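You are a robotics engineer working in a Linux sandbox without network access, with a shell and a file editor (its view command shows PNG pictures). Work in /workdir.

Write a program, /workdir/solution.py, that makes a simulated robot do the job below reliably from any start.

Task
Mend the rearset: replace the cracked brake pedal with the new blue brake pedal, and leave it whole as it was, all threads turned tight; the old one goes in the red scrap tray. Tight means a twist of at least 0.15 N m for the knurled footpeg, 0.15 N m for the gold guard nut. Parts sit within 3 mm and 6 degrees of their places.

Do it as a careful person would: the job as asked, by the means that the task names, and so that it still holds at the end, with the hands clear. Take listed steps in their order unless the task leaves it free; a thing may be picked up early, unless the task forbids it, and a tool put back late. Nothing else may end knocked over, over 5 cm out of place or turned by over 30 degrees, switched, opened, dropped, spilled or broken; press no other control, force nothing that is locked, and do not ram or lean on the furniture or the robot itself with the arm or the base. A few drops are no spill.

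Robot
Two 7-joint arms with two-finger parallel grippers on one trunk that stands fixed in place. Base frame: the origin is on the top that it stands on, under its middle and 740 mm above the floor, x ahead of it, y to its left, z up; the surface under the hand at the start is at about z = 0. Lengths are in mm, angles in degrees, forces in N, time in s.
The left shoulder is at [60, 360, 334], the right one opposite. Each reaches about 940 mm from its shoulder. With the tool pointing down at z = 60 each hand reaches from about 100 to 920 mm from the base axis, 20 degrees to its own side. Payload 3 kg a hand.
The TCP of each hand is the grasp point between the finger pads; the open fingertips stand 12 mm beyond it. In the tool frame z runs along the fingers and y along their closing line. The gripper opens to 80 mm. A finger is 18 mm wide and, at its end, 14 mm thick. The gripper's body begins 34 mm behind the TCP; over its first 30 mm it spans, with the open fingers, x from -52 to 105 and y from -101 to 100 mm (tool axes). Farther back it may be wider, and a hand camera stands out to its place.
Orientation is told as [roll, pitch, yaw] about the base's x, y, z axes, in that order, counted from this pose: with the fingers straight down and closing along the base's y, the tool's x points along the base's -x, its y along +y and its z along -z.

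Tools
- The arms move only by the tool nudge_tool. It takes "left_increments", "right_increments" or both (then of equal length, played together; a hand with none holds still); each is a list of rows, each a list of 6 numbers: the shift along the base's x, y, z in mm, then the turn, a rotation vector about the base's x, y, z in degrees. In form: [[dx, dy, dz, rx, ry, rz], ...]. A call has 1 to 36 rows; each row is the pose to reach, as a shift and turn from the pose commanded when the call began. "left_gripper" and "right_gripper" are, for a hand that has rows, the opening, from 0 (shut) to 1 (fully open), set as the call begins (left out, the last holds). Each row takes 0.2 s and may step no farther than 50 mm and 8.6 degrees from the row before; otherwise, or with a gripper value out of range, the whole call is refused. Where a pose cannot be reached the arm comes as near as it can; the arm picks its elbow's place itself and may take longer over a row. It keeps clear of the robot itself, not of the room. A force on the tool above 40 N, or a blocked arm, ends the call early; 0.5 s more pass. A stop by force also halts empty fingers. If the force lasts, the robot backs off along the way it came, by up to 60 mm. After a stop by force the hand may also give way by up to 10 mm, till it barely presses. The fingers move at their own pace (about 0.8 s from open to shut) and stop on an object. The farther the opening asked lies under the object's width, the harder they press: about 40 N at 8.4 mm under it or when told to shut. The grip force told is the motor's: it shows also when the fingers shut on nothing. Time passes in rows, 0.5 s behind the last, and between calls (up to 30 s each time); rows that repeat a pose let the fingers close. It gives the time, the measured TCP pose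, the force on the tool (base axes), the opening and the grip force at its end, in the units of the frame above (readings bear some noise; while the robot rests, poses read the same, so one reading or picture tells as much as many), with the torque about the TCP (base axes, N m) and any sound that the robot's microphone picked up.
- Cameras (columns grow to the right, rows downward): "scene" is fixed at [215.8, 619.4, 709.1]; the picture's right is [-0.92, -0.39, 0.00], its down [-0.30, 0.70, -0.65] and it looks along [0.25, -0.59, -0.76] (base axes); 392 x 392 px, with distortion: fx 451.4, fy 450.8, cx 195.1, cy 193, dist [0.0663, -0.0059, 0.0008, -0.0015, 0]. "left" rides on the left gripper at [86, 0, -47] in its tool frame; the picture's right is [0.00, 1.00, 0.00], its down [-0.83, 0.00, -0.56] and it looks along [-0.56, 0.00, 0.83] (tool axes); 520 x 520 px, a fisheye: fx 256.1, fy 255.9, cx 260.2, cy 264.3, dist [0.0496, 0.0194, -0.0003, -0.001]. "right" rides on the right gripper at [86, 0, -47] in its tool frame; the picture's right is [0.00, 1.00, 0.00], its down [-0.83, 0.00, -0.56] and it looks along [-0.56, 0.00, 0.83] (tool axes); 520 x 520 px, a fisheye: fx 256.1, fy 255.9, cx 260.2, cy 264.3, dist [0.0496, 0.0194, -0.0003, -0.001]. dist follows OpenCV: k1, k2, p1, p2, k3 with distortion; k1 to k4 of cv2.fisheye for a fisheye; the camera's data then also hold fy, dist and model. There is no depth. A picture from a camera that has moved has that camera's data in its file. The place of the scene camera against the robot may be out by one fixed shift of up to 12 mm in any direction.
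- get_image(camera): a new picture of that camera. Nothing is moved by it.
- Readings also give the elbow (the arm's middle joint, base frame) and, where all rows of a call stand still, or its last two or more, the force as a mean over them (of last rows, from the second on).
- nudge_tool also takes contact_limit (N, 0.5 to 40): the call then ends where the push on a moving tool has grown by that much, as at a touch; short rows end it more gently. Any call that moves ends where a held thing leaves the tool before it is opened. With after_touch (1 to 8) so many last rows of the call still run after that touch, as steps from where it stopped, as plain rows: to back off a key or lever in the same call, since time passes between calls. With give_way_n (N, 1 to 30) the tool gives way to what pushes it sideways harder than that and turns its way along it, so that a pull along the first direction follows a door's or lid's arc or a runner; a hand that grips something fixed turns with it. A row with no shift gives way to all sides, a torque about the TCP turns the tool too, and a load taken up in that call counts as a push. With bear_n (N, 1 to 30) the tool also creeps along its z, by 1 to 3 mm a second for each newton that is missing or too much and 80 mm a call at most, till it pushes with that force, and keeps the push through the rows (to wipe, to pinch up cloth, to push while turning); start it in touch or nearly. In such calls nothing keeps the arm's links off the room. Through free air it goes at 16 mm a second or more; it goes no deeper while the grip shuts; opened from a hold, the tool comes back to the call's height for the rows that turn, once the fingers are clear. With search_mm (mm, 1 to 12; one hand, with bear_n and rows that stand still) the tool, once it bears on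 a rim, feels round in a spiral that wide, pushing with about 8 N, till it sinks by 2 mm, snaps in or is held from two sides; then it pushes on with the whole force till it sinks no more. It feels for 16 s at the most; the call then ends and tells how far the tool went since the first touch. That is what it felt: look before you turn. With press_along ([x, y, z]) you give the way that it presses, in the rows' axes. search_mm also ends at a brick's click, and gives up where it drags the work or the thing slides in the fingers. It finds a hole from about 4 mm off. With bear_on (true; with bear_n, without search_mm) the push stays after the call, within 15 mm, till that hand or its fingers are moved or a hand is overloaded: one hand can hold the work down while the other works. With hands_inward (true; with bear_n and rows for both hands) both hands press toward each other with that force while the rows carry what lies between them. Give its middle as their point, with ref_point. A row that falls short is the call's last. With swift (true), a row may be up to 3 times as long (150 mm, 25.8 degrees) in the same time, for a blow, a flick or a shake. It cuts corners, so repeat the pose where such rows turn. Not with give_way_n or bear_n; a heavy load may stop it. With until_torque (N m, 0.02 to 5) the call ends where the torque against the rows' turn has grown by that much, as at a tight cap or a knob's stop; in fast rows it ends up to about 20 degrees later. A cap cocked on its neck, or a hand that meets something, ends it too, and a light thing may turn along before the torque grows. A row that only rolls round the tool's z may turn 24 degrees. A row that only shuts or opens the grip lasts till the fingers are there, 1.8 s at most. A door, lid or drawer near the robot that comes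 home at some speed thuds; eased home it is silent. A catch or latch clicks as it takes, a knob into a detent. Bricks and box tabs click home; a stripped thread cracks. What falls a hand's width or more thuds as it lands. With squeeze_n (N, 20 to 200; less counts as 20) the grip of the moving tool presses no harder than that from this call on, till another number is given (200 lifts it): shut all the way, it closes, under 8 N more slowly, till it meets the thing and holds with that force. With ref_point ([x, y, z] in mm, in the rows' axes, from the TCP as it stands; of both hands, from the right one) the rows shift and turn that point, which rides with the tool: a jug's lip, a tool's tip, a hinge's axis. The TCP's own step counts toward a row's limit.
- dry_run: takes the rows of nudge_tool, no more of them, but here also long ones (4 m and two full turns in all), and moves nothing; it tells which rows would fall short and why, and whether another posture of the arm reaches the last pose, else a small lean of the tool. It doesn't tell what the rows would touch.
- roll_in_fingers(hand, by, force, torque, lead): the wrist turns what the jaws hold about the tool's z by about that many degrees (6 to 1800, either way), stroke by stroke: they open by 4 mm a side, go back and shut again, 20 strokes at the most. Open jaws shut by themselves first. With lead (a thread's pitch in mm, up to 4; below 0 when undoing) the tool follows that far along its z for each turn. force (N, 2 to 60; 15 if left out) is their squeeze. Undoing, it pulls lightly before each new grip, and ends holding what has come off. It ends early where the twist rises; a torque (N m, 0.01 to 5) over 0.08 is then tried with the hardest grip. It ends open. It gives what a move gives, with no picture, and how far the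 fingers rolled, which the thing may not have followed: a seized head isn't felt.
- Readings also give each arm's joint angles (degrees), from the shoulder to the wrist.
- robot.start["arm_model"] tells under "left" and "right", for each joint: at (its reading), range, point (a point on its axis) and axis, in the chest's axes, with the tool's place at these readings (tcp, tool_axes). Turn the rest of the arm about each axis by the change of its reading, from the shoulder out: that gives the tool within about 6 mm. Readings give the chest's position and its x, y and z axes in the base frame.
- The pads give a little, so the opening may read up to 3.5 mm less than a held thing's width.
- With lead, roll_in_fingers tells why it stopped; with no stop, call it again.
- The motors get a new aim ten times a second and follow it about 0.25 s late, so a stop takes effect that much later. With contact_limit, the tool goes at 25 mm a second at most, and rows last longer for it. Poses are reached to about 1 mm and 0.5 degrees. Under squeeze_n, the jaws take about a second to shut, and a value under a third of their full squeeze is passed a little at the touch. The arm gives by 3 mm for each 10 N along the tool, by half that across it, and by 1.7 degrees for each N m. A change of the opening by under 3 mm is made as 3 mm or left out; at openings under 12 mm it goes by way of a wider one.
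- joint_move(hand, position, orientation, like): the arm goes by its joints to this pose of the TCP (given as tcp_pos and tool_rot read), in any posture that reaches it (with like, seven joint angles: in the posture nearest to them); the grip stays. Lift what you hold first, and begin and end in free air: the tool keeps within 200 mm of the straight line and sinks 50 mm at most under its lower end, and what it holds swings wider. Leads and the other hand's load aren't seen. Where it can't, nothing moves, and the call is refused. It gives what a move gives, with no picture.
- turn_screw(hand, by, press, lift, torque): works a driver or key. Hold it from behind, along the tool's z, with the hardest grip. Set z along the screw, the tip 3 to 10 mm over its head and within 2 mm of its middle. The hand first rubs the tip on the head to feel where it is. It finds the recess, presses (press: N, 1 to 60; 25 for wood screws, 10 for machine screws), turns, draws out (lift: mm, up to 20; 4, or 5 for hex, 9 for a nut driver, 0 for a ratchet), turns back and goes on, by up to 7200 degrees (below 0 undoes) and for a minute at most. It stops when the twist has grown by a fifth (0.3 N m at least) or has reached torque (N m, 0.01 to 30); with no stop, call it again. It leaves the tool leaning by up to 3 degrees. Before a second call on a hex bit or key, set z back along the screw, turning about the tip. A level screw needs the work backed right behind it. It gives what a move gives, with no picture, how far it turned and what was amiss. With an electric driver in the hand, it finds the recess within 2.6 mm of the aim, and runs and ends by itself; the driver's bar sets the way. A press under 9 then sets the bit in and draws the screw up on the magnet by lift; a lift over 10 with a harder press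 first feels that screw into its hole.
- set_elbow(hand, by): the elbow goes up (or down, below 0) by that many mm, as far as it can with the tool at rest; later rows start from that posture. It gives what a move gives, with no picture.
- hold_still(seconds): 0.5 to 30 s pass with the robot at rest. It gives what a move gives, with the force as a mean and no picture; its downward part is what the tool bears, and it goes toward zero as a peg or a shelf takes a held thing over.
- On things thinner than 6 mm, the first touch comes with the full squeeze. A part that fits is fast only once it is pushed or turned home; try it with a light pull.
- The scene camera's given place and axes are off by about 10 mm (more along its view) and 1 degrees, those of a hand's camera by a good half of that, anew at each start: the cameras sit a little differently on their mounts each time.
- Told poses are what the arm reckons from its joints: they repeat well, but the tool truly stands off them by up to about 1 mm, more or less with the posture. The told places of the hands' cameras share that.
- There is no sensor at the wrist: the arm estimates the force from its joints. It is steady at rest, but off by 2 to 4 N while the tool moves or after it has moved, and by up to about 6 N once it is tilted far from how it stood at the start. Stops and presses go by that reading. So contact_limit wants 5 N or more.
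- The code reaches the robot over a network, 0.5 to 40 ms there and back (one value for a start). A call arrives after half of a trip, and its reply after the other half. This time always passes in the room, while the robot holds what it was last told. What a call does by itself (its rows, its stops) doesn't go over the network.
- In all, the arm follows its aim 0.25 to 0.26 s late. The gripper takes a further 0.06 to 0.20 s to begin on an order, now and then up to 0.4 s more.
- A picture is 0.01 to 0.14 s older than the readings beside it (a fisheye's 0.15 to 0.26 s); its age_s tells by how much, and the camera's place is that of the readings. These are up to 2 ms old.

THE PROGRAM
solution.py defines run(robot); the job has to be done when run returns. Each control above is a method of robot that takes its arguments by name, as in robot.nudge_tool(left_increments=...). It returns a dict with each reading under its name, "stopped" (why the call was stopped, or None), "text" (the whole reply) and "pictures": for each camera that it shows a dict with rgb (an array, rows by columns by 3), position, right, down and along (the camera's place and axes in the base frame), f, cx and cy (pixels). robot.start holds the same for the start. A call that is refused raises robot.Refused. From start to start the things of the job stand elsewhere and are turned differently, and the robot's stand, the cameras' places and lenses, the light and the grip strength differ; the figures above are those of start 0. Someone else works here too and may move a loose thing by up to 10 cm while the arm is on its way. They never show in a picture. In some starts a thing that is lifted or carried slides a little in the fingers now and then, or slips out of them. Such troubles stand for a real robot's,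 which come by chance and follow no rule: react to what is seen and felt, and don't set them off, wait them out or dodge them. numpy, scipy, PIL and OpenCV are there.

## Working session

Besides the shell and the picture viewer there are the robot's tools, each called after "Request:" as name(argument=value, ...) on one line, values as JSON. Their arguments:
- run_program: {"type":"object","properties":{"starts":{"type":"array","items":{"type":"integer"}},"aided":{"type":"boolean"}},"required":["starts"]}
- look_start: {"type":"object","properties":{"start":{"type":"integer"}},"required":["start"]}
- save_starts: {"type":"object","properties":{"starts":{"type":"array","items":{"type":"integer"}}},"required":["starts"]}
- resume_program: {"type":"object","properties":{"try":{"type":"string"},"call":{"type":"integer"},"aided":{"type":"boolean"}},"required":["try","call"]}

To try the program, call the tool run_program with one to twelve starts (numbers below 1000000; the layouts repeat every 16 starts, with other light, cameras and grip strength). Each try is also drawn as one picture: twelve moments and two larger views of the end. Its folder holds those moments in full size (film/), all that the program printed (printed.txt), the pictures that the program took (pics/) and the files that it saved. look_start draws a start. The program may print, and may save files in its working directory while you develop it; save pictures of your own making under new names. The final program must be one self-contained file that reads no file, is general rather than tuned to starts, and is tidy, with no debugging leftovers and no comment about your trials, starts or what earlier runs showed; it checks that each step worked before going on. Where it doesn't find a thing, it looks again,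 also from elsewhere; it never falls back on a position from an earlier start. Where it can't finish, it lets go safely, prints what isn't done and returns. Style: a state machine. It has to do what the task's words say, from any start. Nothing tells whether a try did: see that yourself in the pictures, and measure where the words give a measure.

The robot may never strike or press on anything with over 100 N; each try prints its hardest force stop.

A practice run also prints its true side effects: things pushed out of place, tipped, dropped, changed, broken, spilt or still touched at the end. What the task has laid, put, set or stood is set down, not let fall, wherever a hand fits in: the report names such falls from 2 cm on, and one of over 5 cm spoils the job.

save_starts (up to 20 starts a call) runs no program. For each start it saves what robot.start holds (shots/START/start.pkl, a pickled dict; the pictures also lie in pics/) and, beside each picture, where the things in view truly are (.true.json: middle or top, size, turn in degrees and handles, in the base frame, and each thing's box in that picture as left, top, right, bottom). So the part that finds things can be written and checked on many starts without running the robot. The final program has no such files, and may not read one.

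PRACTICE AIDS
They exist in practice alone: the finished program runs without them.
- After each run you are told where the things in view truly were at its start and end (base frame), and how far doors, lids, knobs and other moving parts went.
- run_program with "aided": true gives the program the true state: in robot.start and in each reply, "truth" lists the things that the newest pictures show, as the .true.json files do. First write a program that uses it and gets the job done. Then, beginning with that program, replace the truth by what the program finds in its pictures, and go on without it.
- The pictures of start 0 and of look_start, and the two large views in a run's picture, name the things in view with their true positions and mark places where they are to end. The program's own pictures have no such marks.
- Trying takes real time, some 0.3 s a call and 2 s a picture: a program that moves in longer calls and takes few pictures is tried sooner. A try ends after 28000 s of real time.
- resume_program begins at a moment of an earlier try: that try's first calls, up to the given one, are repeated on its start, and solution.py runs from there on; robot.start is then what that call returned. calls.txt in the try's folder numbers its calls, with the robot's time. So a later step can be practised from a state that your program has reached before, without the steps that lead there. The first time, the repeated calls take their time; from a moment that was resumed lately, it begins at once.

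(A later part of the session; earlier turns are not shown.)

Request:
run_program(starts=[82,89,93,91,80,81,83,84])

```text
start 82: the program ran to its end; ended at 1164 s after 497 calls; force stops 0; side effects: none; picture: runs/037_start82/film.png
truly, at the start (base frame, mm): blue brake pedal middle [314.0, -302.0, 23.0], turned 114.0 degrees; heel guard middle [286.0, 1.0, 64.0], turned -85.0 degrees; knurled footpeg middle [263.0, -52.0, 87.0], turned -85.0 degrees; gold guard nut middle [302.0, 26.0, 66.0], turned -85.0 degrees; gold guard nut middle [313.0, -23.0, 66.0], turned -85.0 degrees; cracked brake pedal middle [262.0, -91.0, 53.0], turned -85.0 degrees; red scrap tray top [301.0, 193.0, 4.0], turned -85.0 degrees; awning silicone spray can middle [700.0, -494.0, 107.0], turned -85.0 degrees; rearset leaflet middle [606.0, 44.0, 133.0], turned -76.0 degrees; awning degreaser can middle [613.0, 462.0, 107.0], turned -85.0 degrees; awning copper paste tin middle [581.0, -510.0, 34.0], turned -85.0 degrees; steel drip pan middle [526.0, -510.0, 10.0], turned -85.0 degrees; steel drip pan middle [439.0, 446.0, 10.0], turned -85.0 degrees
truly, at the end (base frame, mm): blue brake pedal middle [262.0, -91.0, 53.0], turned -85.0 degrees; heel guard middle [286.0, 1.0, 64.0], turned -85.0 degrees; knurled footpeg middle [263.0, -52.0, 87.0], turned 16.0 degrees; gold guard nut middle [302.0, 26.0, 66.0], turned -169.0 degrees; gold guard nut middle [313.0, -23.0, 67.0], turned 20.0 degrees; cracked brake pedal middle [303.0, 193.0, 27.0], turned -174.0 degrees; red scrap tray top [301.0, 193.0, 4.0], turned -85.0 degrees; awning copper paste tin middle [581.0, -510.0, 34.0], turned -85.0 degrees; awning silicone spray can middle [700.0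, -494.0, 107.0], turned -85.0 degrees
carry: the right arm stopped in row 3 (right hand): the held thing left the tool

start 89: the program ran to its end; ended at 1151 s after 505 calls; force stops 1, the hardest at 44 N; side effects: none; picture: runs/037_start89/film.png
truly, at the start (base frame, mm): blue brake pedal middle [258.0, -330.0, 23.0], turned 71.0 degrees; heel guard middle [214.0, -89.0, 64.0], turned -102.0 degrees; knurled footpeg middle [176.0, -133.0, 87.0], turned -102.0 degrees; gold guard nut middle [237.0, -70.0, 66.0], turned -102.0 degrees; gold guard nut middle [232.0, -120.0, 66.0], turned -102.0 degrees; cracked brake pedal middle [164.0, -170.0, 53.0], turned -102.0 degrees; red scrap tray top [285.0, 90.0, 4.0], turned -102.0 degrees; rearset leaflet middle [503.0, -305.0, 133.0], turned -98.0 degrees; awning silicone spray can middle [464.0, -684.0, 107.0], turned -102.0 degrees; awning copper paste tin middle [345.0, -664.0, 34.0], turned -102.0 degrees; steel drip pan middle [292.0, -648.0, 10.0], turned -102.0 degrees; awning degreaser can middle [662.0, 255.0, 107.0], turned -102.0 degrees; red scrap tray middle [285.0, 90.0, 15.0], turned -102.0 degrees
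truly, at the end (base frame, mm): blue brake pedal middle [164.0, -170.0, 53.0], turned -102.0 degrees; heel guard middle [214.0, -88.0, 64.0], turned -102.0 degrees; knurled footpeg middle [176.0, -133.0, 87.0], turned 1.0 degrees; gold guard nut middle [237.0, -70.0, 66.0], turned -35.0 degrees; gold guard nut middle [232.0, -120.0, 66.0], turned -29.0 degrees; cracked brake pedal middle [285.0, 89.0, 27.0], turned 169.0 degrees; red scrap tray top [285.0, 90.0, 4.0], turned -102.0 degrees; awning silicone spray can middle [464.0, -684.0, 107.0], turned -102.0 degrees; awning copper paste tin middle [345.0, -664.0, 34.0], turned -102.0 degrees; steel drip pan middle [292.0, -648.0, 10.0], turned -102.0 degrees

start 93: the program ran to its end; ended at 1217 s after 542 calls; force stops 0; side effects: none; picture: runs/037_start93/film.png
truly, at the start (base frame, mm): blue brake pedal middle [286.0, -322.0, 23.0], turned 112.0 degrees; heel guard middle [213.0, -19.0, 64.0], turned -101.0 degrees; knurled footpeg middle [176.0, -64.0, 87.0], turned -101.0 degrees; gold guard nut middle [235.0, 0.0, 66.0], turned -101.0 degrees; gold guard nut middle [232.0, -51.0, 66.0], turned -101.0 degrees; cracked brake pedal middle [165.0, -101.0, 53.0], turned -101.0 degrees; red scrap tray top [280.0, 160.0, 4.0], turned -101.0 degrees; rearset leaflet middle [532.0, -141.0, 133.0], turned -103.0 degrees; awning silicone spray can middle [474.0, -610.0, 107.0], turned -101.0 degrees; awning degreaser can middle [654.0, 333.0, 107.0], turned -101.0 degrees; awning copper paste tin middle [355.0, -592.0, 34.0], turned -101.0 degrees
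truly, at the end (base frame, mm): blue brake pedal middle [164.0, -101.0, 53.0], turned -101.0 degrees; heel guard middle [213.0, -20.0, 64.0], turned -101.0 degrees; knurled footpeg middle [176.0, -64.0, 87.0], turned -12.0 degrees; gold guard nut middle [235.0, 0.0, 66.0], turned -35.0 degrees; gold guard nut middle [232.0, -51.0, 66.0], turned -40.0 degrees; cracked brake pedal middle [278.0, 144.0, 27.0], turned 170.0 degrees; red scrap tray top [280.0, 160.0, 4.0], turned -101.0 degrees; awning silicone spray can middle [474.0, -610.0, 107.0], turned -101.0 degrees; awning copper paste tin middle [355.0, -592.0, 34.0], turned -101.0 degrees; steel drip pan middle [302.0, -577.0, 10.0], turned -101.0 degrees
grasp: the left arm can't reach its aim
carry: the blue pedal has left the fingers
carry: the left arm stopped in row 3 (left hand): the held thing left the tool

start 91: the program ran to its end; ended at 1322 s after 573 calls; force stops 0; side effects: none; picture: runs/037_start91/film.png
truly, at the start (base frame, mm): blue brake pedal middle [358.0, -211.0, 23.0], turned -67.0 degrees; heel guard middle [252.0, 19.0, 64.0], turned -91.0 degrees; knurled footpeg middle [223.0, -31.0, 87.0], turned -91.0 degrees; gold guard nut middle [271.0, 42.0, 66.0], turned -91.0 degrees; gold guard nut middle [276.0, -9.0, 66.0], turned -91.0 degrees; cracked brake pedal middle [218.0, -70.0, 53.0], turned -91.0 degrees; red scrap tray top [289.0, 207.0, 4.0], turned -91.0 degrees; awning degreaser can middle [629.0, 440.0, 107.0], turned -91.0 degrees; rearset leaflet middle [558.0, 3.0, 133.0], turned -89.0 degrees; steel drip pan middle [454.0, 444.0, 10.0], turned -91.0 degrees; red scrap tray middle [289.0, 207.0, 15.0], turned -91.0 degrees; awning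 silicone spray can middle [607.0, -520.0, 107.0], turned -91.0 degrees
truly, at the end (base frame, mm): blue brake pedal middle [218.0, -70.0, 53.0], turned -92.0 degrees; heel guard middle [252.0, 20.0, 64.0], turned -91.0 degrees; knurled footpeg middle [223.0, -31.0, 87.0], turned -6.0 degrees; gold guard nut middle [271.0, 42.0, 66.0], turned -46.0 degrees; gold guard nut middle [276.0, -9.0, 66.0], turned 117.0 degrees; cracked brake pedal middle [290.0, 207.0, 27.0], turned 179.0 degrees; red scrap tray top [289.0, 207.0, 4.0], turned -91.0 degrees; awning silicone spray can middle [607.0, -520.0, 107.0], turned -91.0 degrees; awning copper paste tin middle [487.0, -522.0, 34.0], turned -91.0 degrees; awning degreaser can middle [629.0, 440.0, 107.0], turned -91.0 degrees; steel drip pan middle [432.0, -516.0, 10.0], turned -91.0 degrees
mount: the blue pedal doesn't go over its stud
mount: the blue pedal doesn't go over its stud

start 80: the program ran to its end; ended at 1078 s after 463 calls; force stops 0; side effects: none; picture: runs/037_start80/film.png
truly, at the start (base frame, mm): blue brake pedal middle [283.0, -316.0, 23.0], turned -67.0 degrees; heel guard middle [277.0, -8.0, 64.0], turned -100.0 degrees; knurled footpeg middle [241.0, -54.0, 87.0], turned -100.0 degrees; gold guard nut middle [299.0, 11.0, 66.0], turned -100.0 degrees; gold guard nut middle [296.0, -39.0, 66.0], turned -100.0 degrees; cracked brake pedal middle [230.0, -91.0, 53.0], turned -100.0 degrees; red scrap tray top [342.0, 172.0, 4.0], turned -100.0 degrees; awning silicone spray can middle [545.0, -596.0, 107.0], turned -100.0 degrees; awning degreaser can middle [714.0, 349.0, 107.0], turned -100.0 degrees; red scrap tray middle [342.0, 172.0, 15.0], turned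 -100.0 degrees; rearset leaflet middle [573.0, -127.0, 133.0], turned -107.0 degrees; awning copper paste tin middle [426.0, -580.0, 34.0], turned -100.0 degrees; steel drip pan middle [542.0, 380.0, 10.0], turned -100.0 degrees; steel drip pan middle [373.0, -565.0, 10.0], turned -100.0 degrees
truly, at the end (base frame, mm): blue brake pedal middle [229.0, -91.0, 53.0], turned -101.0 degrees; heel guard middle [277.0, -8.0, 64.0], turned -100.0 degrees; knurled footpeg middle [241.0, -54.0, 87.0], turned 2.0 degrees; gold guard nut middle [299.0, 11.0, 66.0], turned -25.0 degrees; gold guard nut middle [296.0, -39.0, 67.0], turned -30.0 degrees; cracked brake pedal middle [342.0, 172.0, 27.0], turned 170.0 degrees; red scrap tray top [342.0, 172.0, 4.0], turned -100.0 degrees; awning silicone spray can middle [545.0, -596.0, 107.0], turned -100.0 degrees; awning copper paste tin middle [426.0, -580.0, 34.0], turned -100.0 degrees; steel drip pan middle [373.0, -565.0, 10.0], turned -100.0 degrees

start 81: the program ran to its end; ended at 1170 s after 499 calls; force stops 0; side effects: none; picture: runs/037_start81/film.png
truly, at the start (base frame, mm): blue brake pedal middle [152.0, -222.0, 23.0], turned 4.0 degrees; heel guard middle [262.0, 86.0, 64.0], turned -98.0 degrees; knurled footpeg middle [228.0, 39.0, 87.0], turned -98.0 degrees; gold guard nut middle [284.0, 106.0, 66.0], turned -98.0 degrees; gold guard nut middle [283.0, 56.0, 66.0], turned -98.0 degrees; cracked brake pedal middle [219.0, 1.0, 53.0], turned -98.0 degrees; red scrap tray top [320.0, 269.0, 4.0], turned -98.0 degrees; awning degreaser can middle [685.0, 461.0, 107.0], turned -98.0 degrees; rearset leaflet middle [584.0, 71.0, 133.0], turned -96.0 degrees; awning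 silicone spray can middle [555.0, -490.0, 107.0], turned -98.0 degrees; steel drip pan middle [511.0, 485.0, 10.0], turned -98.0 degrees; red scrap tray middle [320.0, 269.0, 15.0], turned -98.0 degrees
truly, at the end (base frame, mm): blue brake pedal middle [219.0, 1.0, 53.0], turned -98.0 degrees; heel guard middle [263.0, 86.0, 64.0], turned -98.0 degrees; knurled footpeg middle [228.0, 39.0, 87.0], turned 3.0 degrees; gold guard nut middle [284.0, 106.0, 66.0], turned -29.0 degrees; gold guard nut middle [283.0, 56.0, 66.0], turned -31.0 degrees; cracked brake pedal middle [320.0, 268.0, 27.0], turned 173.0 degrees; red scrap tray top [320.0, 269.0, 4.0], turned -98.0 degrees; awning silicone spray can middle [555.0, -490.0, 107.0], turned -98.0 degrees; awning copper paste tin middle [435.0, -479.0, 34.0], turned -98.0 degrees; awning degreaser can middle [685.0, 461.0, 107.0], turned -98.0 degrees

start 83: the program ran to its end; ended at 1122 s after 468 calls; force stops 0; side effects: none; picture: runs/037_start83/film.png
truly, at the start (base frame, mm): blue brake pedal middle [338.0, -277.0, 23.0], turned -127.0 degrees; heel guard middle [267.0, -5.0, 64.0], turned -91.0 degrees; knurled footpeg middle [239.0, -56.0, 87.0], turned -91.0 degrees; gold guard nut middle [286.0, 17.0, 66.0], turned -91.0 degrees; gold guard nut middle [291.0, -33.0, 66.0], turned -91.0 degrees; cracked brake pedal middle [234.0, -94.0, 53.0], turned -91.0 degrees; red scrap tray top [302.0, 183.0, 4.0], turned -91.0 degrees; rearset leaflet middle [548.0, 3.0, 133.0], turned -87.0 degrees; awning silicone spray can middle [627.0, -542.0, 107.0], turned -91.0 degrees; awning copper paste tin middle [507.0, -545.0, 34.0], turned -91.0 degrees; steel drip pan middle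 [452.0, -539.0, 10.0], turned -91.0 degrees; awning degreaser can middle [641.0, 418.0, 107.0], turned -91.0 degrees; red scrap tray middle [302.0, 183.0, 15.0], turned -91.0 degrees; steel drip pan middle [466.0, 421.0, 10.0], turned -91.0 degrees
truly, at the end (base frame, mm): blue brake pedal middle [234.0, -94.0, 53.0], turned -91.0 degrees; heel guard middle [268.0, -6.0, 64.0], turned -91.0 degrees; knurled footpeg middle [239.0, -56.0, 87.0], turned 11.0 degrees; gold guard nut middle [286.0, 17.0, 66.0], turned -29.0 degrees; gold guard nut middle [291.0, -33.0, 66.0], turned -49.0 degrees; cracked brake pedal middle [304.0, 184.0, 27.0], turned -1.0 degrees; red scrap tray top [302.0, 183.0, 4.0], turned -91.0 degrees; awning silicone spray can middle [627.0, -542.0, 107.0], turned -91.0 degrees; awning copper paste tin middle [507.0, -545.0, 34.0], turned -91.0 degrees; awning degreaser can middle [641.0, 418.0, 107.0], turned -91.0 degrees; steel drip pan middle [452.0, -539.0, 10.0], turned -91.0 degrees

start 84: the program ran to its end; ended at 1080 s after 458 calls; force stops 0; side effects: none; picture: runs/037_start84/film.png
truly, at the start (base frame, mm): blue brake pedal middle [417.0, -222.0, 23.0], turned -100.0 degrees; heel guard middle [270.0, -49.0, 64.0], turned -81.0 degrees; knurled footpeg middle [252.0, -103.0, 87.0], turned -81.0 degrees; gold guard nut middle [285.0, -23.0, 66.0], turned -81.0 degrees; gold guard nut middle [299.0, -71.0, 66.0], turned -81.0 degrees; cracked brake pedal middle [254.0, -142.0, 53.0], turned -81.0 degrees; red scrap tray top [271.0, 143.0, 4.0], turned -81.0 degrees; awning degreaser can middle [562.0, 435.0, 107.0], turned -81.0 degrees; rearset leaflet middle [613.0, -118.0, 133.0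], turned -78.0 degrees; awning copper paste tin middle [603.0, -536.0, 34.0], turned -81.0 degrees; awning silicone spray can middle [720.0, -512.0, 107.0], turned -81.0 degrees
truly, at the end (base frame, mm): blue brake pedal middle [253.0, -142.0, 53.0], turned -81.0 degrees; heel guard middle [270.0, -49.0, 64.0], turned -81.0 degrees; knurled footpeg middle [252.0, -103.0, 87.0], turned 21.0 degrees; gold guard nut middle [285.0, -23.0, 66.0], turned -28.0 degrees; gold guard nut middle [299.0, -71.0, 67.0], turned -18.0 degrees; cracked brake pedal middle [274.0, 128.0, 27.0], turned -170.0 degrees; red scrap tray top [271.0, 143.0, 4.0], turned -81.0 degrees; awning degreaser can middle [562.0, 435.0, 107.0], turned -81.0 degrees; awning copper paste tin middle [603.0, -536.0, 34.0], turned -81.0 degrees; awning silicone spray can middle [720.0, -512.0, 107.0], turned -81.0 degrees; steel drip pan middle [548.0, -541.0, 10.0], turned -81.0 degrees
```

View /workdir/runs/037_start91/film.png

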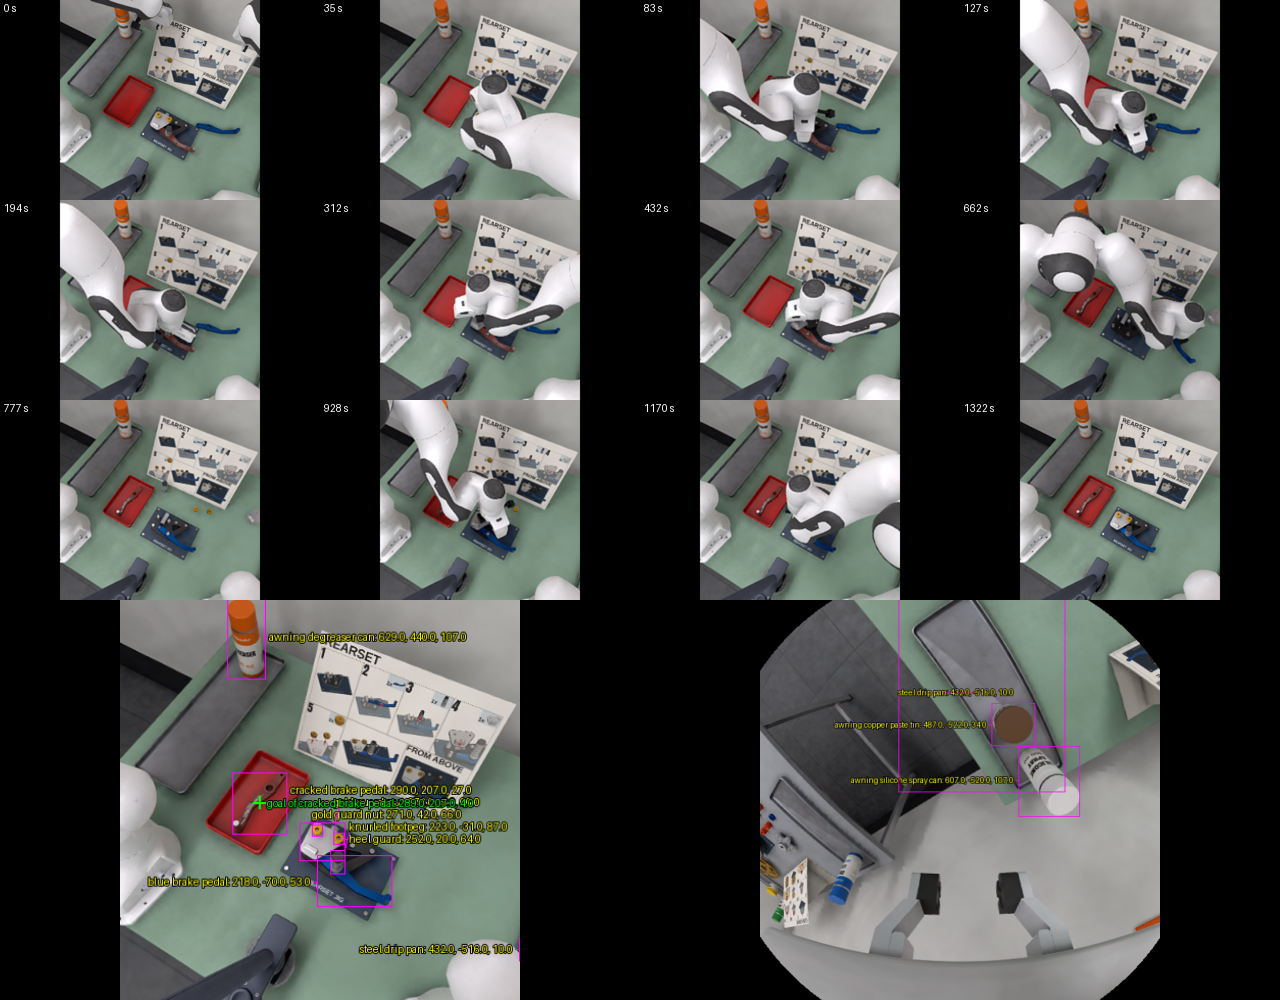

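```bash
cd /workdir && ls runs/037_start91 && ls runs/037_start91/pics | wc -l && head -c 1500 runs/037_start91/calls.txt
```

```text
calls.txt
film
film.png
pics
printed.txt
solution.py
68
1 1.1 s nudge_tool
2 2.7 s nudge_tool
3 3.6 s nudge_tool
4 4.8 s nudge_tool
5 7.5 s nudge_tool
6 8.4 s nudge_tool
7 10.8 s nudge_tool
8 12.1 s nudge_tool
9 13.1 s hold_still
10 13.2 s get_image
11 14.1 s nudge_tool
12 16.3 s nudge_tool
13 17.2 s nudge_tool
14 18.2 s hold_still
15 18.3 s get_image
16 19.2 s nudge_tool
17 23.8 s nudge_tool
18 24.7 s nudge_tool
19 25.7 s hold_still
20 25.8 s get_image
21 28.9 s nudge_tool
22 30.5 s nudge_tool
23 31.5 s hold_still
24 31.6 s get_image
25 34.8 s nudge_tool
26 35.8 s hold_still
27 35.8 s get_image
28 39.2 s nudge_tool
29 40.2 s hold_still
30 40.3 s get_image
31 43.7 s nudge_tool
32 44.7 s hold_still
33 44.8 s get_image
34 47.4 s nudge_tool
35 50.5 s nudge_tool
36 55.0 s nudge_tool
37 59.0 s nudge_tool
38 59.8 s set_elbow
39 60.8 s nudge_tool
40 62.9 s nudge_tool
41 64.2 s nudge_tool
42 65.3 s hold_still
43 65.3 s get_image
44 66.3 s nudge_tool
45 68.4 s nudge_tool
46 69.3 s nudge_tool
47 70.4 s hold_still
48 70.4 s get_image
49 71.4 s nudge_tool
50 75.9 s nudge_tool
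51 76.9 s nudge_tool
52 77.9 s hold_still
53 77.9 s get_image
54 81.3 s nudge_tool
55 82.9 s nudge_tool
56 83.9 s hold_still
57 84.0 s get_image
58 87.2 s nudge_tool
59 88.2 s hold_still
60 88.2 s get_image
61 91.7 s nudge_tool
62 92.7 s hold_still
63 92.8 s get_image
64 96.2 s nudge_tool
65 97.2 s hold_still
66 97.2 s get_image
67 99.4 s nudge_tool
68 104.6 s nudge_tool
69 107.8 s nudge_tool
70 108.7 s nudge_tool
71 111.0 s nudge_tool
72 113.2 s nudge_tool
73 114.3 s nu
```

```bash
cd /workdir && cat src/f_job.py
```

```text
# ---------------------------------------------------------------------------- the job

class State(enum.Enum):
    SURVEY = enum.auto()
    PLAN = enum.auto()
    SIGHT = enum.auto()
    GRASP = enum.auto()
    UNSCREW = enum.auto()
    LIFT = enum.auto()
    CARRY = enum.auto()
    LAY = enum.auto()
    MOUNT = enum.auto()
    TIGHTEN = enum.auto()
    RELEASE = enum.auto()
    VERIFY = enum.auto()
    INSPECT = enum.auto()
    SEARCH = enum.auto()
    SHOVE = enum.auto()
    RECOVER = enum.auto()
    GIVE_UP = enum.auto()
    DONE = enum.auto()


class Job:
    """The state machine. Each state is a method of the same name that returns the next state.

    An errand is a part and the place that it has to get to. PLAN starts each one; SEARCH and
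    RECOVER lead back to PLAN after a mishap.
    """
    ATTEMPTS = 60
    LIMITS = 320, 640, math.inf  # the costs up to which a hold is roomy, tight, or a last resort

    def __init__(self, robot):
        self.mishaps = Trouble, robot.Refused
        self.arms = [Arm(robot, "right"), Arm(robot, "left")]
        self.footpeg = Footpeg("footpeg", Pose.at(z=47))
        self.nuts = [Nut(f"guard nut {i + 1}", Pose.at(x, y, 59)) for i, (x, y) in enumerate(STUDS)]
        self.old, self.new = Pedal("cracked pedal", "rust"), Pedal("blue pedal", "blue")
        kept = [self.footpeg, *self.nuts, Guard("heel guard", Pose.at(-64, 3, 54))]
        self.parts = kept + [self.old, self.new]
        self.errands = ([(part, "table") for part in kept] + [(self.old, "tray"), (self.new, "jig")]
                        + [(part, "jig") for part in reversed(kept)])
        self.jig = self.tray = self.bench = None
        self.arm = self.part = self.grip = self.goal = self.bound_for = None
        self.target, self.aside = Pose.at(), False
        self.attempts, self.failures, self.shifted = 0, [], set()

    def run(self):
        state = State.SURVEY
        while state is not State.DONE:
            if state in (State.PLAN, State.RECOVER):
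                self.attempts += 1
                state = state if self.attempts <= self.ATTEMPTS else State.GIVE_UP
            try:
                state = getattr(self, state.name.lower())()
            except self.mishaps as trouble:
                print(f"{state.name.lower()}: {trouble}")
                state = State.RECOVER

    # ------------------------------------------------------------------------ getting about

    def lying_parts(self, without=None):
        return [part for part in self.parts if part is not without and part.place not in ("hand", "lost")]

    def loose_parts(self, without):
        return [part for part in self.lying_parts(without) if part.place in ("table", "astray")]

    def bodies(self, without=None):
        return ([(ROBOT_BODY, Pose.at()), (JIG_BODY + WALL, self.jig), (TRAY_BODY, self.tray)]
                + [(part.body, part.pose) for part in self.lying_parts(without)])

    def take_arm(self, arm):
        for other in self.arms:
            if other is not arm:
                other.rest()
        self.arm = arm
        arm.get_ready()

    def hand_points(self, pose):
        """The underside of the working hand at pose and of its load, with room for a lost part to stand below."""
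        points = [self.arm.palm_points(pose), finger_points(self.arm.opening)]
        points += [self.grip.hand.inverse()(part.corners) for part in self.parts if part.place == "hand"]
        return pose.shifted(z=-sum(part.height for part in self.parts if part.place == "lost"))(np.vstack(points))

    def travel(self, pose):
        """Up to the least height that clears all on the way, across, and down to pose.

        The hand turns as it goes, or at the start, at the end or in mid-table, whichever lets it stay lowest.
        """
        self.bench.set(self.bodies())
        arm, self.target = self.arm, pose
        start, end = arm.here, arm.aim(pose)
        stations = [[arm.aim(arm.within_reach(Pose.at(*point[:3], yaw=yaw))) for yaw in (start[5], end[5])]
                    for point in (start, end, (260, 0, 0), (340, 0, 0))]
        options = []
        for way in ([end], *([*turn, end] for turn in stations)):
            aims = [start, *arm.through(way, 15)]
            hands = [(aim[2], self.hand_points(Pose.at(*aim))) for aim in aims]
            strained = sum(arm.strain(Pose.at(*aim)) == math.inf for aim in aims)
            tight, roomy = (np.array([z + self.bench.rise_needed(points, level) for z, points in hands]) for level in (0, 1))
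            height = max(min(roomy.max(), tight.max() + 60) + 10 + 10 * min(4, len(self.failures)), start[2], end[2])
            if (tight < [arm.ceiling(aim) for aim in aims]).all():
                options.append((max(height, roomy.max()) + 10 * (len(way) + strained),
                                [np.r_[aim[:2], height, aim[3:]] for aim in [start, *way]] + [end]))
        if not options:
            raise OutOfReach("there is no clear way")
        for aim in min(options, key=first)[1]:
            if np.linalg.norm(arm.capped(aim) - arm.here) > 2:
                arm.go(aim)

    def withdraw(self):
        """Lets go, and lifts the open fingers clear."""
        arm = self.arm
        if arm.opening < self.grip.width + 8:
            arm.jaws(self.grip.width + JAW_ROOM)
        arm.go(arm.at_height(arm.here[2] + 45), step=15)
        arm.untangle()

    def holding(self):
        return abs(self.arm.opening - self.grip.width) < 3.5

    def check_hold(self):
        if not self.holding():
            raise Trouble(f"the {self.part.name} has left the fingers")

    def stroke_start(self, rise, way):
        """The hand's pose for the next stroke, when the part stands this far up its thread."""
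        part = self.part
        height = part.grips[0].hand.p[2] + np.clip(rise, part.hover, part.thread)
        return self.arm.stroke_start(self.seat(part, self.arm)([0, 0, height]), way)

    def turn(self, way, rise, most, **options):
        """Works the thread stroke by stroke, for so many turns at most. Returns what stopped it, and the turns made."""
        arm, part, turns = self.arm, self.part, 0
        for stroke in range(math.ceil(most * 360 / arm.STROKE)):
            if stroke or not self.holding():
                arm.wind_back(self.stroke_start(rise - way * turns * part.pitch, way))
            stop, turned = arm.roll(way * min(arm.STROKE, most * 360), part.pitch, **options)
            turns += turned
            if "nothing" in stop:
                part.place = "lost"
            if stop:
                return stop, turns
        return "", turns

    # ------------------------------------------------------------------------ planning

    def leave_unfinished(self):
        """Notes that the part is on the jig, but due to be taken off again."""
        self.part.place, self.part.pose = "jig", self.seat(self.part, self.arm)
        self.put_straight(self.part)

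    def put_straight(self, part):
        """Makes it the next errand to stand part on free table."""
        part.place = "astray" if part.place == "table" else part.place
        if self.errands[:1] != [(part, "table")]:
            self.errands.insert(0, (part, "table"))
        return State.PLAN

    @staticmethod
    def seat(part, arm):
        return arm.jig * part.seat

    def failures_near(self, pose):
        return [(arm, hand) for arm, hand in self.failures if np.linalg.norm(hand.p[:2] - pose.p[:2]) < 50]

    def ease(self, part, place, arm, grip, hand):
        """The cost of holding part at place with the hand at this pose; infinite where that can't be."""
        cost = sum(300 * ramp(np.linalg.norm(pose.R - hand.R), 1, 0) for other, pose in self.failures_near(hand) if other is arm)
        if part.pitch and place == "jig":
            hand = arm.twisted(hand.p, 0)
            cost += 4 * max(0, 420 - arm.polar(hand.p)[0])
        cost += arm.strain(hand)
        if cost == math.inf or self.bench.rise_needed(palm := hand(arm.palm_points(hand))) > 0:
            return math.inf
        if place in ("jig", "tray"):
            return cost
        return cost + self.bench.squeeze(palm) + self.bench.squeeze(hand(grip.fingers))

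    def spots(self, part, stance, near):
        """Costs and poses on bare table for part: near, but out of the way of what is to come."""
        x, y = np.meshgrid(self.bench.XS[::4], self.bench.YS[::4])
        places = np.c_[x.ravel(), y.ravel()]
        places = places[(self.bench.room_at(places) > 30) & (places[:, 0] > 150)]
        hurdles = self.bench.grown(self.bench.clutter, 80)[self.bench.cells(np.linspace(near[:2], places, 12))]
        cost = np.linalg.norm(places - near[:2], axis=1) + 2 * np.maximum(0, hurdles.max(0) - 80)
        if stance.tilt > 30:
            cost += 10 * np.maximum(0, 120 - self.bench.room_at(places))
        busy = [(np.zeros(2), 230), (self.jig([-20, 30, 0]), 1.4 * part.gap), *((arm.shoulder, 300) for arm in self.arms)]
        busy += [(self.tray([0, y, 0]), part.gap) for y in (-40, 40)]
        busy += [(point, max(part.gap, other.gap)) for other in self.loose_parts(part) for point in other.handles()]
        for point, gap in busy:
            short = np.maximum(0, gap - np.linalg.norm(places - point[:2], axis=1))
            cost += short * (3 + short / 15)
        stances = headings(stance.shifted(*-stance(part.grips[0].hand.p)[:2]), 15)
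        room = np.array([self.bench.room_at(places[:, None] + turned(part.corners[::2])[:, :2]).min(1) for turned in stances])
        cost = cost + np.where(room > 22, 0, 1500 - 40 * room)
        return [(cost[i, j], stances[i].shifted(*places[j])) for i, j in np.argwhere(room > 9)]

    def goals(self, part, place, arm, grip, hand):
        if place == "table":
            return self.spots(part, grip.stance, hand.p)
        if place == "tray":
            stances = [stance.shifted(*-stance(part.middle)[:2]) for stance in (grip.stance, part.resting(grip.hand.inverse()))]
            return [(abs(x) + 4 * stance(part.middle)[2], self.tray * Pose.at(x, 0, TRAY_FLOOR, yaw=yaw - stance.yaw) * stance)
                    for x in (0, -15, 15) for yaw in (90, -90) for stance in stances]
        seat = self.seat(part, arm)
        return [(0, Pose.at(*seat.p, yaw=arm.stroke_start(seat.p, 1).yaw - grip.hand.yaw) if part.pitch else seat)]

    def goal_for(self, part, place, arm, grip, hand, onward=None, limit=math.inf):
        """The cost and the pose at place to which this hold best brings part.

        For a stopover, onward is the place that has to be open from there, by a hold well within the limit.
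        """
        best = math.inf, None
        for cost, goal in sorted(self.goals(part, place, arm, grip, hand), key=first):
            if cost >= best[0]:
                break
            end = goal * grip.hand
            ease = self.ease(part, place, arm, grip, end)
            cost += ease + 0.15 * abs(arm.twist(end) - arm.twist(hand))
            if cost < best[0] and (not onward or (ease < limit and self.hold_for(part, goal, "table", onward, limit / 2))):
                best = cost, goal
        return best

    def hold_for(self, part, pose, origin, place, limit, stopover=False):
        """The arm and grip that best bring part from pose to place, or to a stopover on its way; None if none can."""
        grips, spare_grips = part.grips_at(pose)
        if stopover or (place == "tray" and origin != "jig"):
            grips = grips + spare_grips
        holds = []
        for arm, grip in itertools.product(self.arms, [grip for grip in grips if grip.cost < limit]):
            hand = pose * grip.hand
            change = 0.1 * abs(wrap(hand.yaw - arm.here[5])) if arm is self.arm else 60
            holds.append((self.ease(part, origin, arm, grip, hand) + grip.cost + change, arm, grip, hand))
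        place, onward = ("table", place) if stopover else (place, None)
        least, best = math.inf, None
        for cost, arm, grip, hand in sorted(holds, key=first)[:48]:
            if cost >= min(limit, least) or (best and place == "table"):
                break
            if stopover or origin != place:
                cost += self.goal_for(part, place, arm, grip, hand, onward, limit)[0]
            if cost < least:
                least, best = cost, (arm, grip)
        return best

    def pushes(self, part):
        """Cost, arm, and first and last pose of each straight push that brings part nearer to open table."""
        corners = part.pose(part.corners)
        middle, tip = part.pose(part.middle), Grip(Pose.at(), -JAW_ROOM)
        for heading, length in itertools.product(headings(step=20), (30, 60, 90)):
            way = heading([1, 0, 0])
            ahead, across, _ = heading.inverse()(corners - middle).T
            start = np.r_[(middle + way * (ahead[np.abs(across) < 15].min() - 20))[:2], part.lowest(part.pose) + 20]
            gain = self.bench.crowding(middle) - self.bench.crowding(middle + length * way)
            swept = np.vstack([corners + step * way for step in range(15, length + 1, 15)])
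            if gain <= 0 or (self.bench.heights[self.bench.cells(swept)] > swept[:, 2] + 4).any():
                continue
            for arm, lean in itertools.product(self.arms, LEANS[::2]):
                for hand in headings(Pose.at(pitch=lean), 20):
                    ends = hand.shifted(*start), hand.shifted(*start + (length + 8) * way)
                    cost = max(self.ease(part, "table", arm, tip, pose) for pose in ends)
                    if cost < math.inf:
                        yield cost + 2 * abs(lean) - 30 * gain, arm, *ends

    # ------------------------------------------------------------------------ finding

    def look_from(self, pose):
        """A picture from pose, or from as near to it as the hand safely gets."""
        pose = self.arm.within_reach(pose)
        self.bench.set(self.bodies())
        with contextlib.suppress(OutOfReach):
            self.travel(pose.shifted(z=max(0, self.bench.rise_needed(self.hand_points(pose)) + 10)))
        return self.arm.look()

    def look_down_on(self, point):
        return self.look_from(Pose.at(*point[:2], 270, yaw=self.arm.here[5]) * Pose.at(40))

    def overviews(self, arms):
        """Pictures of the whole table from high up, taken as they are asked for; each attempt has its own viewpoints."""
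        off = 20 * (self.attempts % 3)
        for arm, (x, y, z, yaw) in itertools.product(arms, ((300, 0, 330, 0), (345, -245, 310, -45), (330, 50, 310, -180))):
            self.take_arm(arm)
            aim = arm.aim(arm.within_reach(Pose.at(x + off, (y + off) * arm.side, z, yaw=yaw * arm.side)))
            height = max(z, arm.here[2])
            arm.go(arm.at_height(height))
            arm.go(np.r_[aim[:2], height, aim[3:]])
            arm.go(aim)
            yield arm.look()

    def single_out(self, part, view):
        """The view without the other parts, some of which have the same colour."""
        for other in self.lying_parts(without=part):
< truncated lines 294-334 >
...min(-1) > 40) & (points[..., 0] > 50) & (self.bench.clutter[self.bench.cells(points)] < 30)

        tried = [part.pose]
        yield part.pose
        arms = sorted(self.arms, key=lambda arm: arm is not self.arm)
        for view in itertools.chain([self.look_down_on(part.pose.p)], self.overviews(arms)):
            self.single_out(part, view)
            score, pose = max((match([view], shape, stances, (290, 0), 420, 2.5, untried)
                               for shape, stances in part.rests), key=first)
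            if score > 0.3:
                tried.append(pose)
                yield pose

    def examine(self, part, clue):
        """Looks at a clue from two sides. Returns the pose of part, or None."""
        point = clue(part.middle)
        above = Pose.at(*point)
        self.take_arm(min(self.arms, key=lambda arm: np.linalg.norm(arm.within_reach(above).p - point)
                          + 40 * (arm is not self.arm)))
        self.bench.set(self.bodies())
        point[2] = self.bench.padded[-1][self.bench.cells(point)] + part.height + 65
        views = [self.single_out(part, self.look_from(self.arm.twisted(point, twist) * Pose.at(30)))
                 for twist in sorted((-55, 55), key=lambda twist: abs(twist - self.arm.twist(self.arm.pose)))]
        return recognise(views, part, clue.p, self.bench)

    def place_of(self, part, pose):
        """The old pedal is laid anew even where it has fallen into the tray, unless that keeps failing."""
        off = self.seat(part, self.arm).inverse() * pose
        if (np.linalg.norm(off.p[:2]) < 3 and abs(off.p[2]) < part.thread + 4 and off.tilt < 8
                and (part.pitch or abs(off.yaw) < 6)):
            return "jig"
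        if part is self.old and self.in_tray(part, pose) and len(self.failures) > 4:
            return "tray"
        return "table" if pose.tilt < 4 and abs(pose.p[2]) < 2 else "astray"

    # ------------------------------------------------------------------------ states

    def survey(self):
        """Calibrates each hand's camera on the jig, finds the things and maps the table."""
        for arm in self.arms:
            arm.go(arm.at_height(arm.HIGH))
        views = []
        for arm in self.arms:
            arm.mount = Pose.at()
            own = list(self.overviews([arm]))
            _, rough = max((match([view], [PLATE] + FITTED_NUTS, headings(step=5), (260, 0), 260, cell=4)
                            for view in own), key=first)
            arm.mount, self.jig, _ = calibrate(own, arm.mount, rough)
            for part in self.parts:
                part.pose = self.jig * part.seat
            self.tray = self.find_anywhere("tray", TRAY, own + views)
            self.new.pose, self.new.place = self.find_anywhere("blue pedal", self.new.shape, own + views), "table"
            self.bench = Bench(own + views, self.bodies())
            for twist, ahead in ((-135, 20), (-45, 45), (45, 0), (135, 30))[::arm.side]:
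                own.append(self.look_from(arm.twisted(self.jig([-15, 22, 160]), twist) * Pose.at(ahead)))
            arm.mount, arm.jig, agreement = calibrate(own, arm.mount, self.jig)
            if agreement < 0.5:
                raise Trouble(f"the {arm.name} camera's pictures don't fit the jig")
            views += own
        self.jig = self.arm.jig
        self.bench = Bench(views, self.bodies())
        return State.PLAN

    def plan(self):
        """Picks the next errand, and the arm and grip for it: a roomy hold if there is one, by a stopover if need be."""
        while self.errands and self.errands[0][0].place == self.errands[0][1]:
            self.errands.pop(0)
        if not self.errands:
            return State.INSPECT
        part, place = self.errands[0]
        self.part = part
        if part.place == "lost":
            return State.SEARCH
        self.bench.set(self.bodies(without=part))
        crowding = [other for other in self.loose_parts(part) if other.crowds(part) and other not in self.shifted]
        for limit, self.aside in itertools.product(self.LIMITS, (False, True)):
            if crowding and limit == math.inf:
                self.shifted |= {part, crowding[0]}
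                return self.put_straight(crowding[0])
            hold = self.hold_for(part, part.pose, part.place, place, limit, self.aside)
            if hold:
                arm, self.grip = hold
                self.take_arm(arm)
                return State.SIGHT
        if part.place == "jig":
            raise Trouble(f"no hand can bring the {part.name} to the {place}")
        return State.SHOVE

    def sight(self):
        """Looks at the loose things of the errand just before they are needed, as they may have been moved."""
        part, place = self.errands[0]
        if place == "tray":
            self.find_tray()
        if part.place != "table":
            return State.GRASP
        pose = self.locate(part, part.pose * self.grip.hand)
        if not pose:
            return State.SEARCH
        change, part.pose = part.pose.inverse() * pose, pose
        return State.PLAN if np.linalg.norm(change.p) > 8 or abs(change.yaw) > 8 else State.GRASP

    def grasp(self):
        """Shuts the jaws on the part. A shallow hold will do for one that is only to be put straight or set aside."""
        arm, part, grip = self.arm, self.part, self.grip
        threaded = part.pitch and part.place == "jig"
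        if part.place == "jig":
            part.pose = self.seat(part, arm)
        hand = self.stroke_start(0, -1) if threaded else part.pose * grip.hand
        arm.jaws(grip.width + (TURNING_ROOM if threaded else JAW_ROOM))
        self.travel(hand.shifted(z=40))
        touched = arm.lower(hand, 8, 0, limit=9)
        short, met = arm.here[2] - hand.p[2], part.pose.inverse() * arm.pose
        if touched and short > (8 if self.aside or part.place == "astray" else 4):
            raise Trouble(f"the fingers met something above the {part.name}")
        arm.jaws(0)
        if not self.holding():
            part.place = "lost"
            raise Trouble(f"the jaws shut to {arm.opening} mm on the {part.name}")
        held = part.settled(grip.hand, met) if part.pose.tilt < 30 else part.pose.inverse() * hand.shifted(z=short)
        self.grip = Grip(held, grip.width, grip.stance)
        return State.UNSCREW if threaded else State.LIFT

    def unscrew(self):
        arm, part = self.arm, self.part
        lead = part.pitch * arm.STROKE / 360
        for rise in np.arange(lead, part.thread + 4 * part.pitch, lead):
            self.check_hold()
            height = arm.here[2] - part.seat.p[2]
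            if arm.undo():
                self.grip = Grip(Pose.at(z=height - part.thread + lead / 2), self.grip.width)
                return State.LIFT
            arm.jaws(self.grip.width + TURNING_ROOM)
            arm.wind_back(self.stroke_start(rise, -1))
            arm.jaws(0)
        raise Trouble(f"the {part.name} doesn't come off")

    def lift(self):
        arm, part, start = self.arm, self.part, self.arm.here
        clear = arm.at_height(max(start[2] + 12, self.grip.hand.p[2] + 75 if part.place == "jig" else 0))
        origin, part.place = part.place, "hand"
        stuck = all(arm.feel(clear, 4, limit=15) for _ in range(2))
        self.check_hold()
        if stuck:
            arm.feel(start, 2, limit=35)
            part.place = origin
            raise Trouble(f"the {part.name} is stuck")
        return State.CARRY

    def carry(self):
        """Brings the part over its place, or over a spot on the table where it is to be set aside."""
        arm, part, place = self.arm, self.part, self.errands[0][1]
        self.bench.set(self.bodies())
        choices = [(place,), *(("table", place, limit) for limit in self.LIMITS), ("table",)]
        for self.bound_for, *onward in choices[self.aside:]:
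            _, self.goal = self.goal_for(part, self.bound_for, arm, self.grip, arm.pose, *onward)
            if self.goal:
                break
        else:
            raise Trouble(f"there is no place for the {part.name}")
        above = part.entry + 22 - self.goal.p[2] if self.bound_for == "jig" else 32
        self.travel((self.goal * self.grip.hand).shifted(z=above))
        self.check_hold()
        return State.MOUNT if self.bound_for == "jig" else State.LAY

    def lay(self):
        """Sets the part down by touch; one that hangs askew in the fingers is pressed flat."""
        arm, part, hand = self.arm, self.part, self.goal * self.grip.hand
        touched = arm.lower(hand, 6, 10) or arm.feel(arm.at_height(0), 1.1)
        if arm.here[2] > hand.p[2] + 3:
            arm.feel(arm.aim(hand), 1.0, limit=10)
        self.check_hold()
        if not touched or (arm.here[2] > hand.p[2] + 12 and not self.aside):
            raise Trouble(f"the {part.name} doesn't come down on the {self.bound_for}")
        return State.RELEASE

    def mount(self):
        """Lowers the part over its studs until it bears on its seat or on its thread.

        A threaded part that stops short has missed its stud or slid down in the fingers; feeling sideways tells which.
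        """
        arm, part = self.arm, self.part
        depth = part.entry - self.goal.p[2] - part.thread
        for x, y, yaw in part.probes:
            hand = self.goal * Pose.at(x, y, part.thread, yaw=yaw) * self.grip.hand
            touched = arm.lower(hand, depth + 4, 4)
            if not part.pitch and 1.5 < arm.here[2] - hand.p[2] < 10:
                arm.feel(arm.at_height(hand.p[2] - 4), 1.0, limit=12)
            self.check_hold()
            if touched and (arm.here[2] < hand.p[2] + 2.5 or (part.pitch and arm.feel_for_hole())):
                return State.TIGHTEN if part.pitch else State.RELEASE
            if arm.feel(arm.at_height(hand.p[2] + depth + 22), 2, limit=20) and self.holding():
                self.leave_unfinished()
                raise Trouble(f"the {part.name} is caught on its stud")
        raise Trouble(f"the {part.name} doesn't go over its stud")

    def tighten(self):
        """Turns the part home; where the fingers only slip round it there, they back it off and take a new run."""
        part = self.part
        self.leave_unfinished()
        stop, turns = self.turn(1, part.thread, part.thread / part.pitch + 1, torque=part.torque)
        for torque in (part.torque, part.torque - 0.02, part.torque - 0.04):
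            stop = stop or self.turn(-1, 0, 0.35)[0] or self.turn(1, 0, 1, torque=torque)[0]
        if "torque asked" not in stop or turns < part.thread / part.pitch - 1.5:
            raise Trouble(f"the {part.name} is not tight after {turns:.1f} turns. {stop}")
        self.errands.pop(0)
        return State.RELEASE

    def release(self):
        part = self.part
        part.place = self.bound_for
        part.pose = self.seat(part, self.arm) if part.place == "jig" else self.goal
        self.withdraw()
        return State.VERIFY if part is self.new or part.place != "jig" else State.PLAN

    def verify(self):
        """Checks that the part has come to lie where it should."""
        part = self.part
        if part.place == "jig":
            return State.SEARCH if self.out_of_place([part]) else State.PLAN
        if part.place == "tray":
            self.find_tray()
            return State.PLAN if self.in_tray(part, part.pose) else State.SEARCH
        pose = part.pose.tilt < 1 and self.locate(part, Pose.at(*part.pose.p, yaw=self.arm.here[5]))
        if not pose:
            return State.SEARCH
        part.pose = pose
        return State.PLAN

    def inspect(self):
        """A last look at the rearset; then the hands go clear."""
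        for part in self.out_of_place([self.new, self.footpeg, *self.nuts]):
            print(f"The {part.name} is not to be seen in its place.")
        self.arm.rest()
        return State.DONE

    def search(self):
        """Finds a part that isn't where it was. One that doesn't stand properly is first put on the table.

        A find at which the hand has failed again and again may be a look-alike, so the search then goes on.
        """
        part, pose = self.part, None
        part.place = "lost"
        for clue in self.clues(part):
            pose = self.examine(part, clue) or pose
            if pose and len(self.failures_near(pose)) % 3 < 2:
                break
        if not pose:
            raise Trouble(f"the {part.name} is not to be seen")
        part.place = self.place_of(part, pose)
        part.pose = Pose.at(*pose.p[:2], yaw=pose.yaw) if part.place == "table" else pose
        amiss = (part.place == "astray" and part is not self.old) or (part.place == "jig" and part.pitch)
        return self.put_straight(part) if amiss else State.PLAN

    def shove(self):
        """Pushes a part that no grip can get at with the side of the shut fingers."""
        push = min(self.pushes(self.part), key=first, default=None)
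        if not push:
            raise Trouble(f"no hand can get at the {self.part.name}")
        _, arm, start, end = push
        self.take_arm(arm)
        arm.jaws(0)
        self.travel(start.shifted(z=40))
        if arm.lower(start, 8, 6):
            arm.go(arm.at_height(arm.here[2] + 3))
        arm.feel(np.r_[end.p[:2], arm.here[2:]], 4, limit=10)
        arm.go(arm.at_height(arm.here[2] + 45), step=15)
        return State.SEARCH

    def recover(self):
        """Sets aside what is still held, so as to take it anew; else gets the hand clear."""
        arm, part = self.arm, self.part
        if not self.grip:
            return State.SURVEY
        if part.place == "hand":
            arm.jaws(0)
        if part.place == "hand" and not self.holding():
            below = arm.pose * self.grip.hand.inverse()
            part.place, part.pose = "lost", Pose.at(*below.p[:2], yaw=below.yaw)
        else:
            self.failures.append((arm, self.target))
        if part.place == "hand":
            self.aside = True
            arm.untangle()
            return State.CARRY
        with contextlib.suppress(*self.mishaps):
            self.withdraw()
        return State.SEARCH if part.place == "astray" else State.PLAN

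    def give_up(self):
        """Sets down what is held, gets the hands clear and tells what is left to do."""
        if self.part and self.part.place == "hand" and self.holding():
            self.aside = True
            with contextlib.suppress(*self.mishaps):
                self.carry()
            with contextlib.suppress(*self.mishaps):
                self.arm.feel(self.arm.at_height(0), 1.5)
                self.withdraw()
        for arm in self.arms:
            with contextlib.suppress(*self.mishaps):
                arm.jaws(45)
                arm.rest()
        print("Not done:", ", ".join(f"{part.name} to the {place}" for part, place in self.errands) or "the last look")
        return State.DONE


def run(robot):
    Job(robot).run()
```

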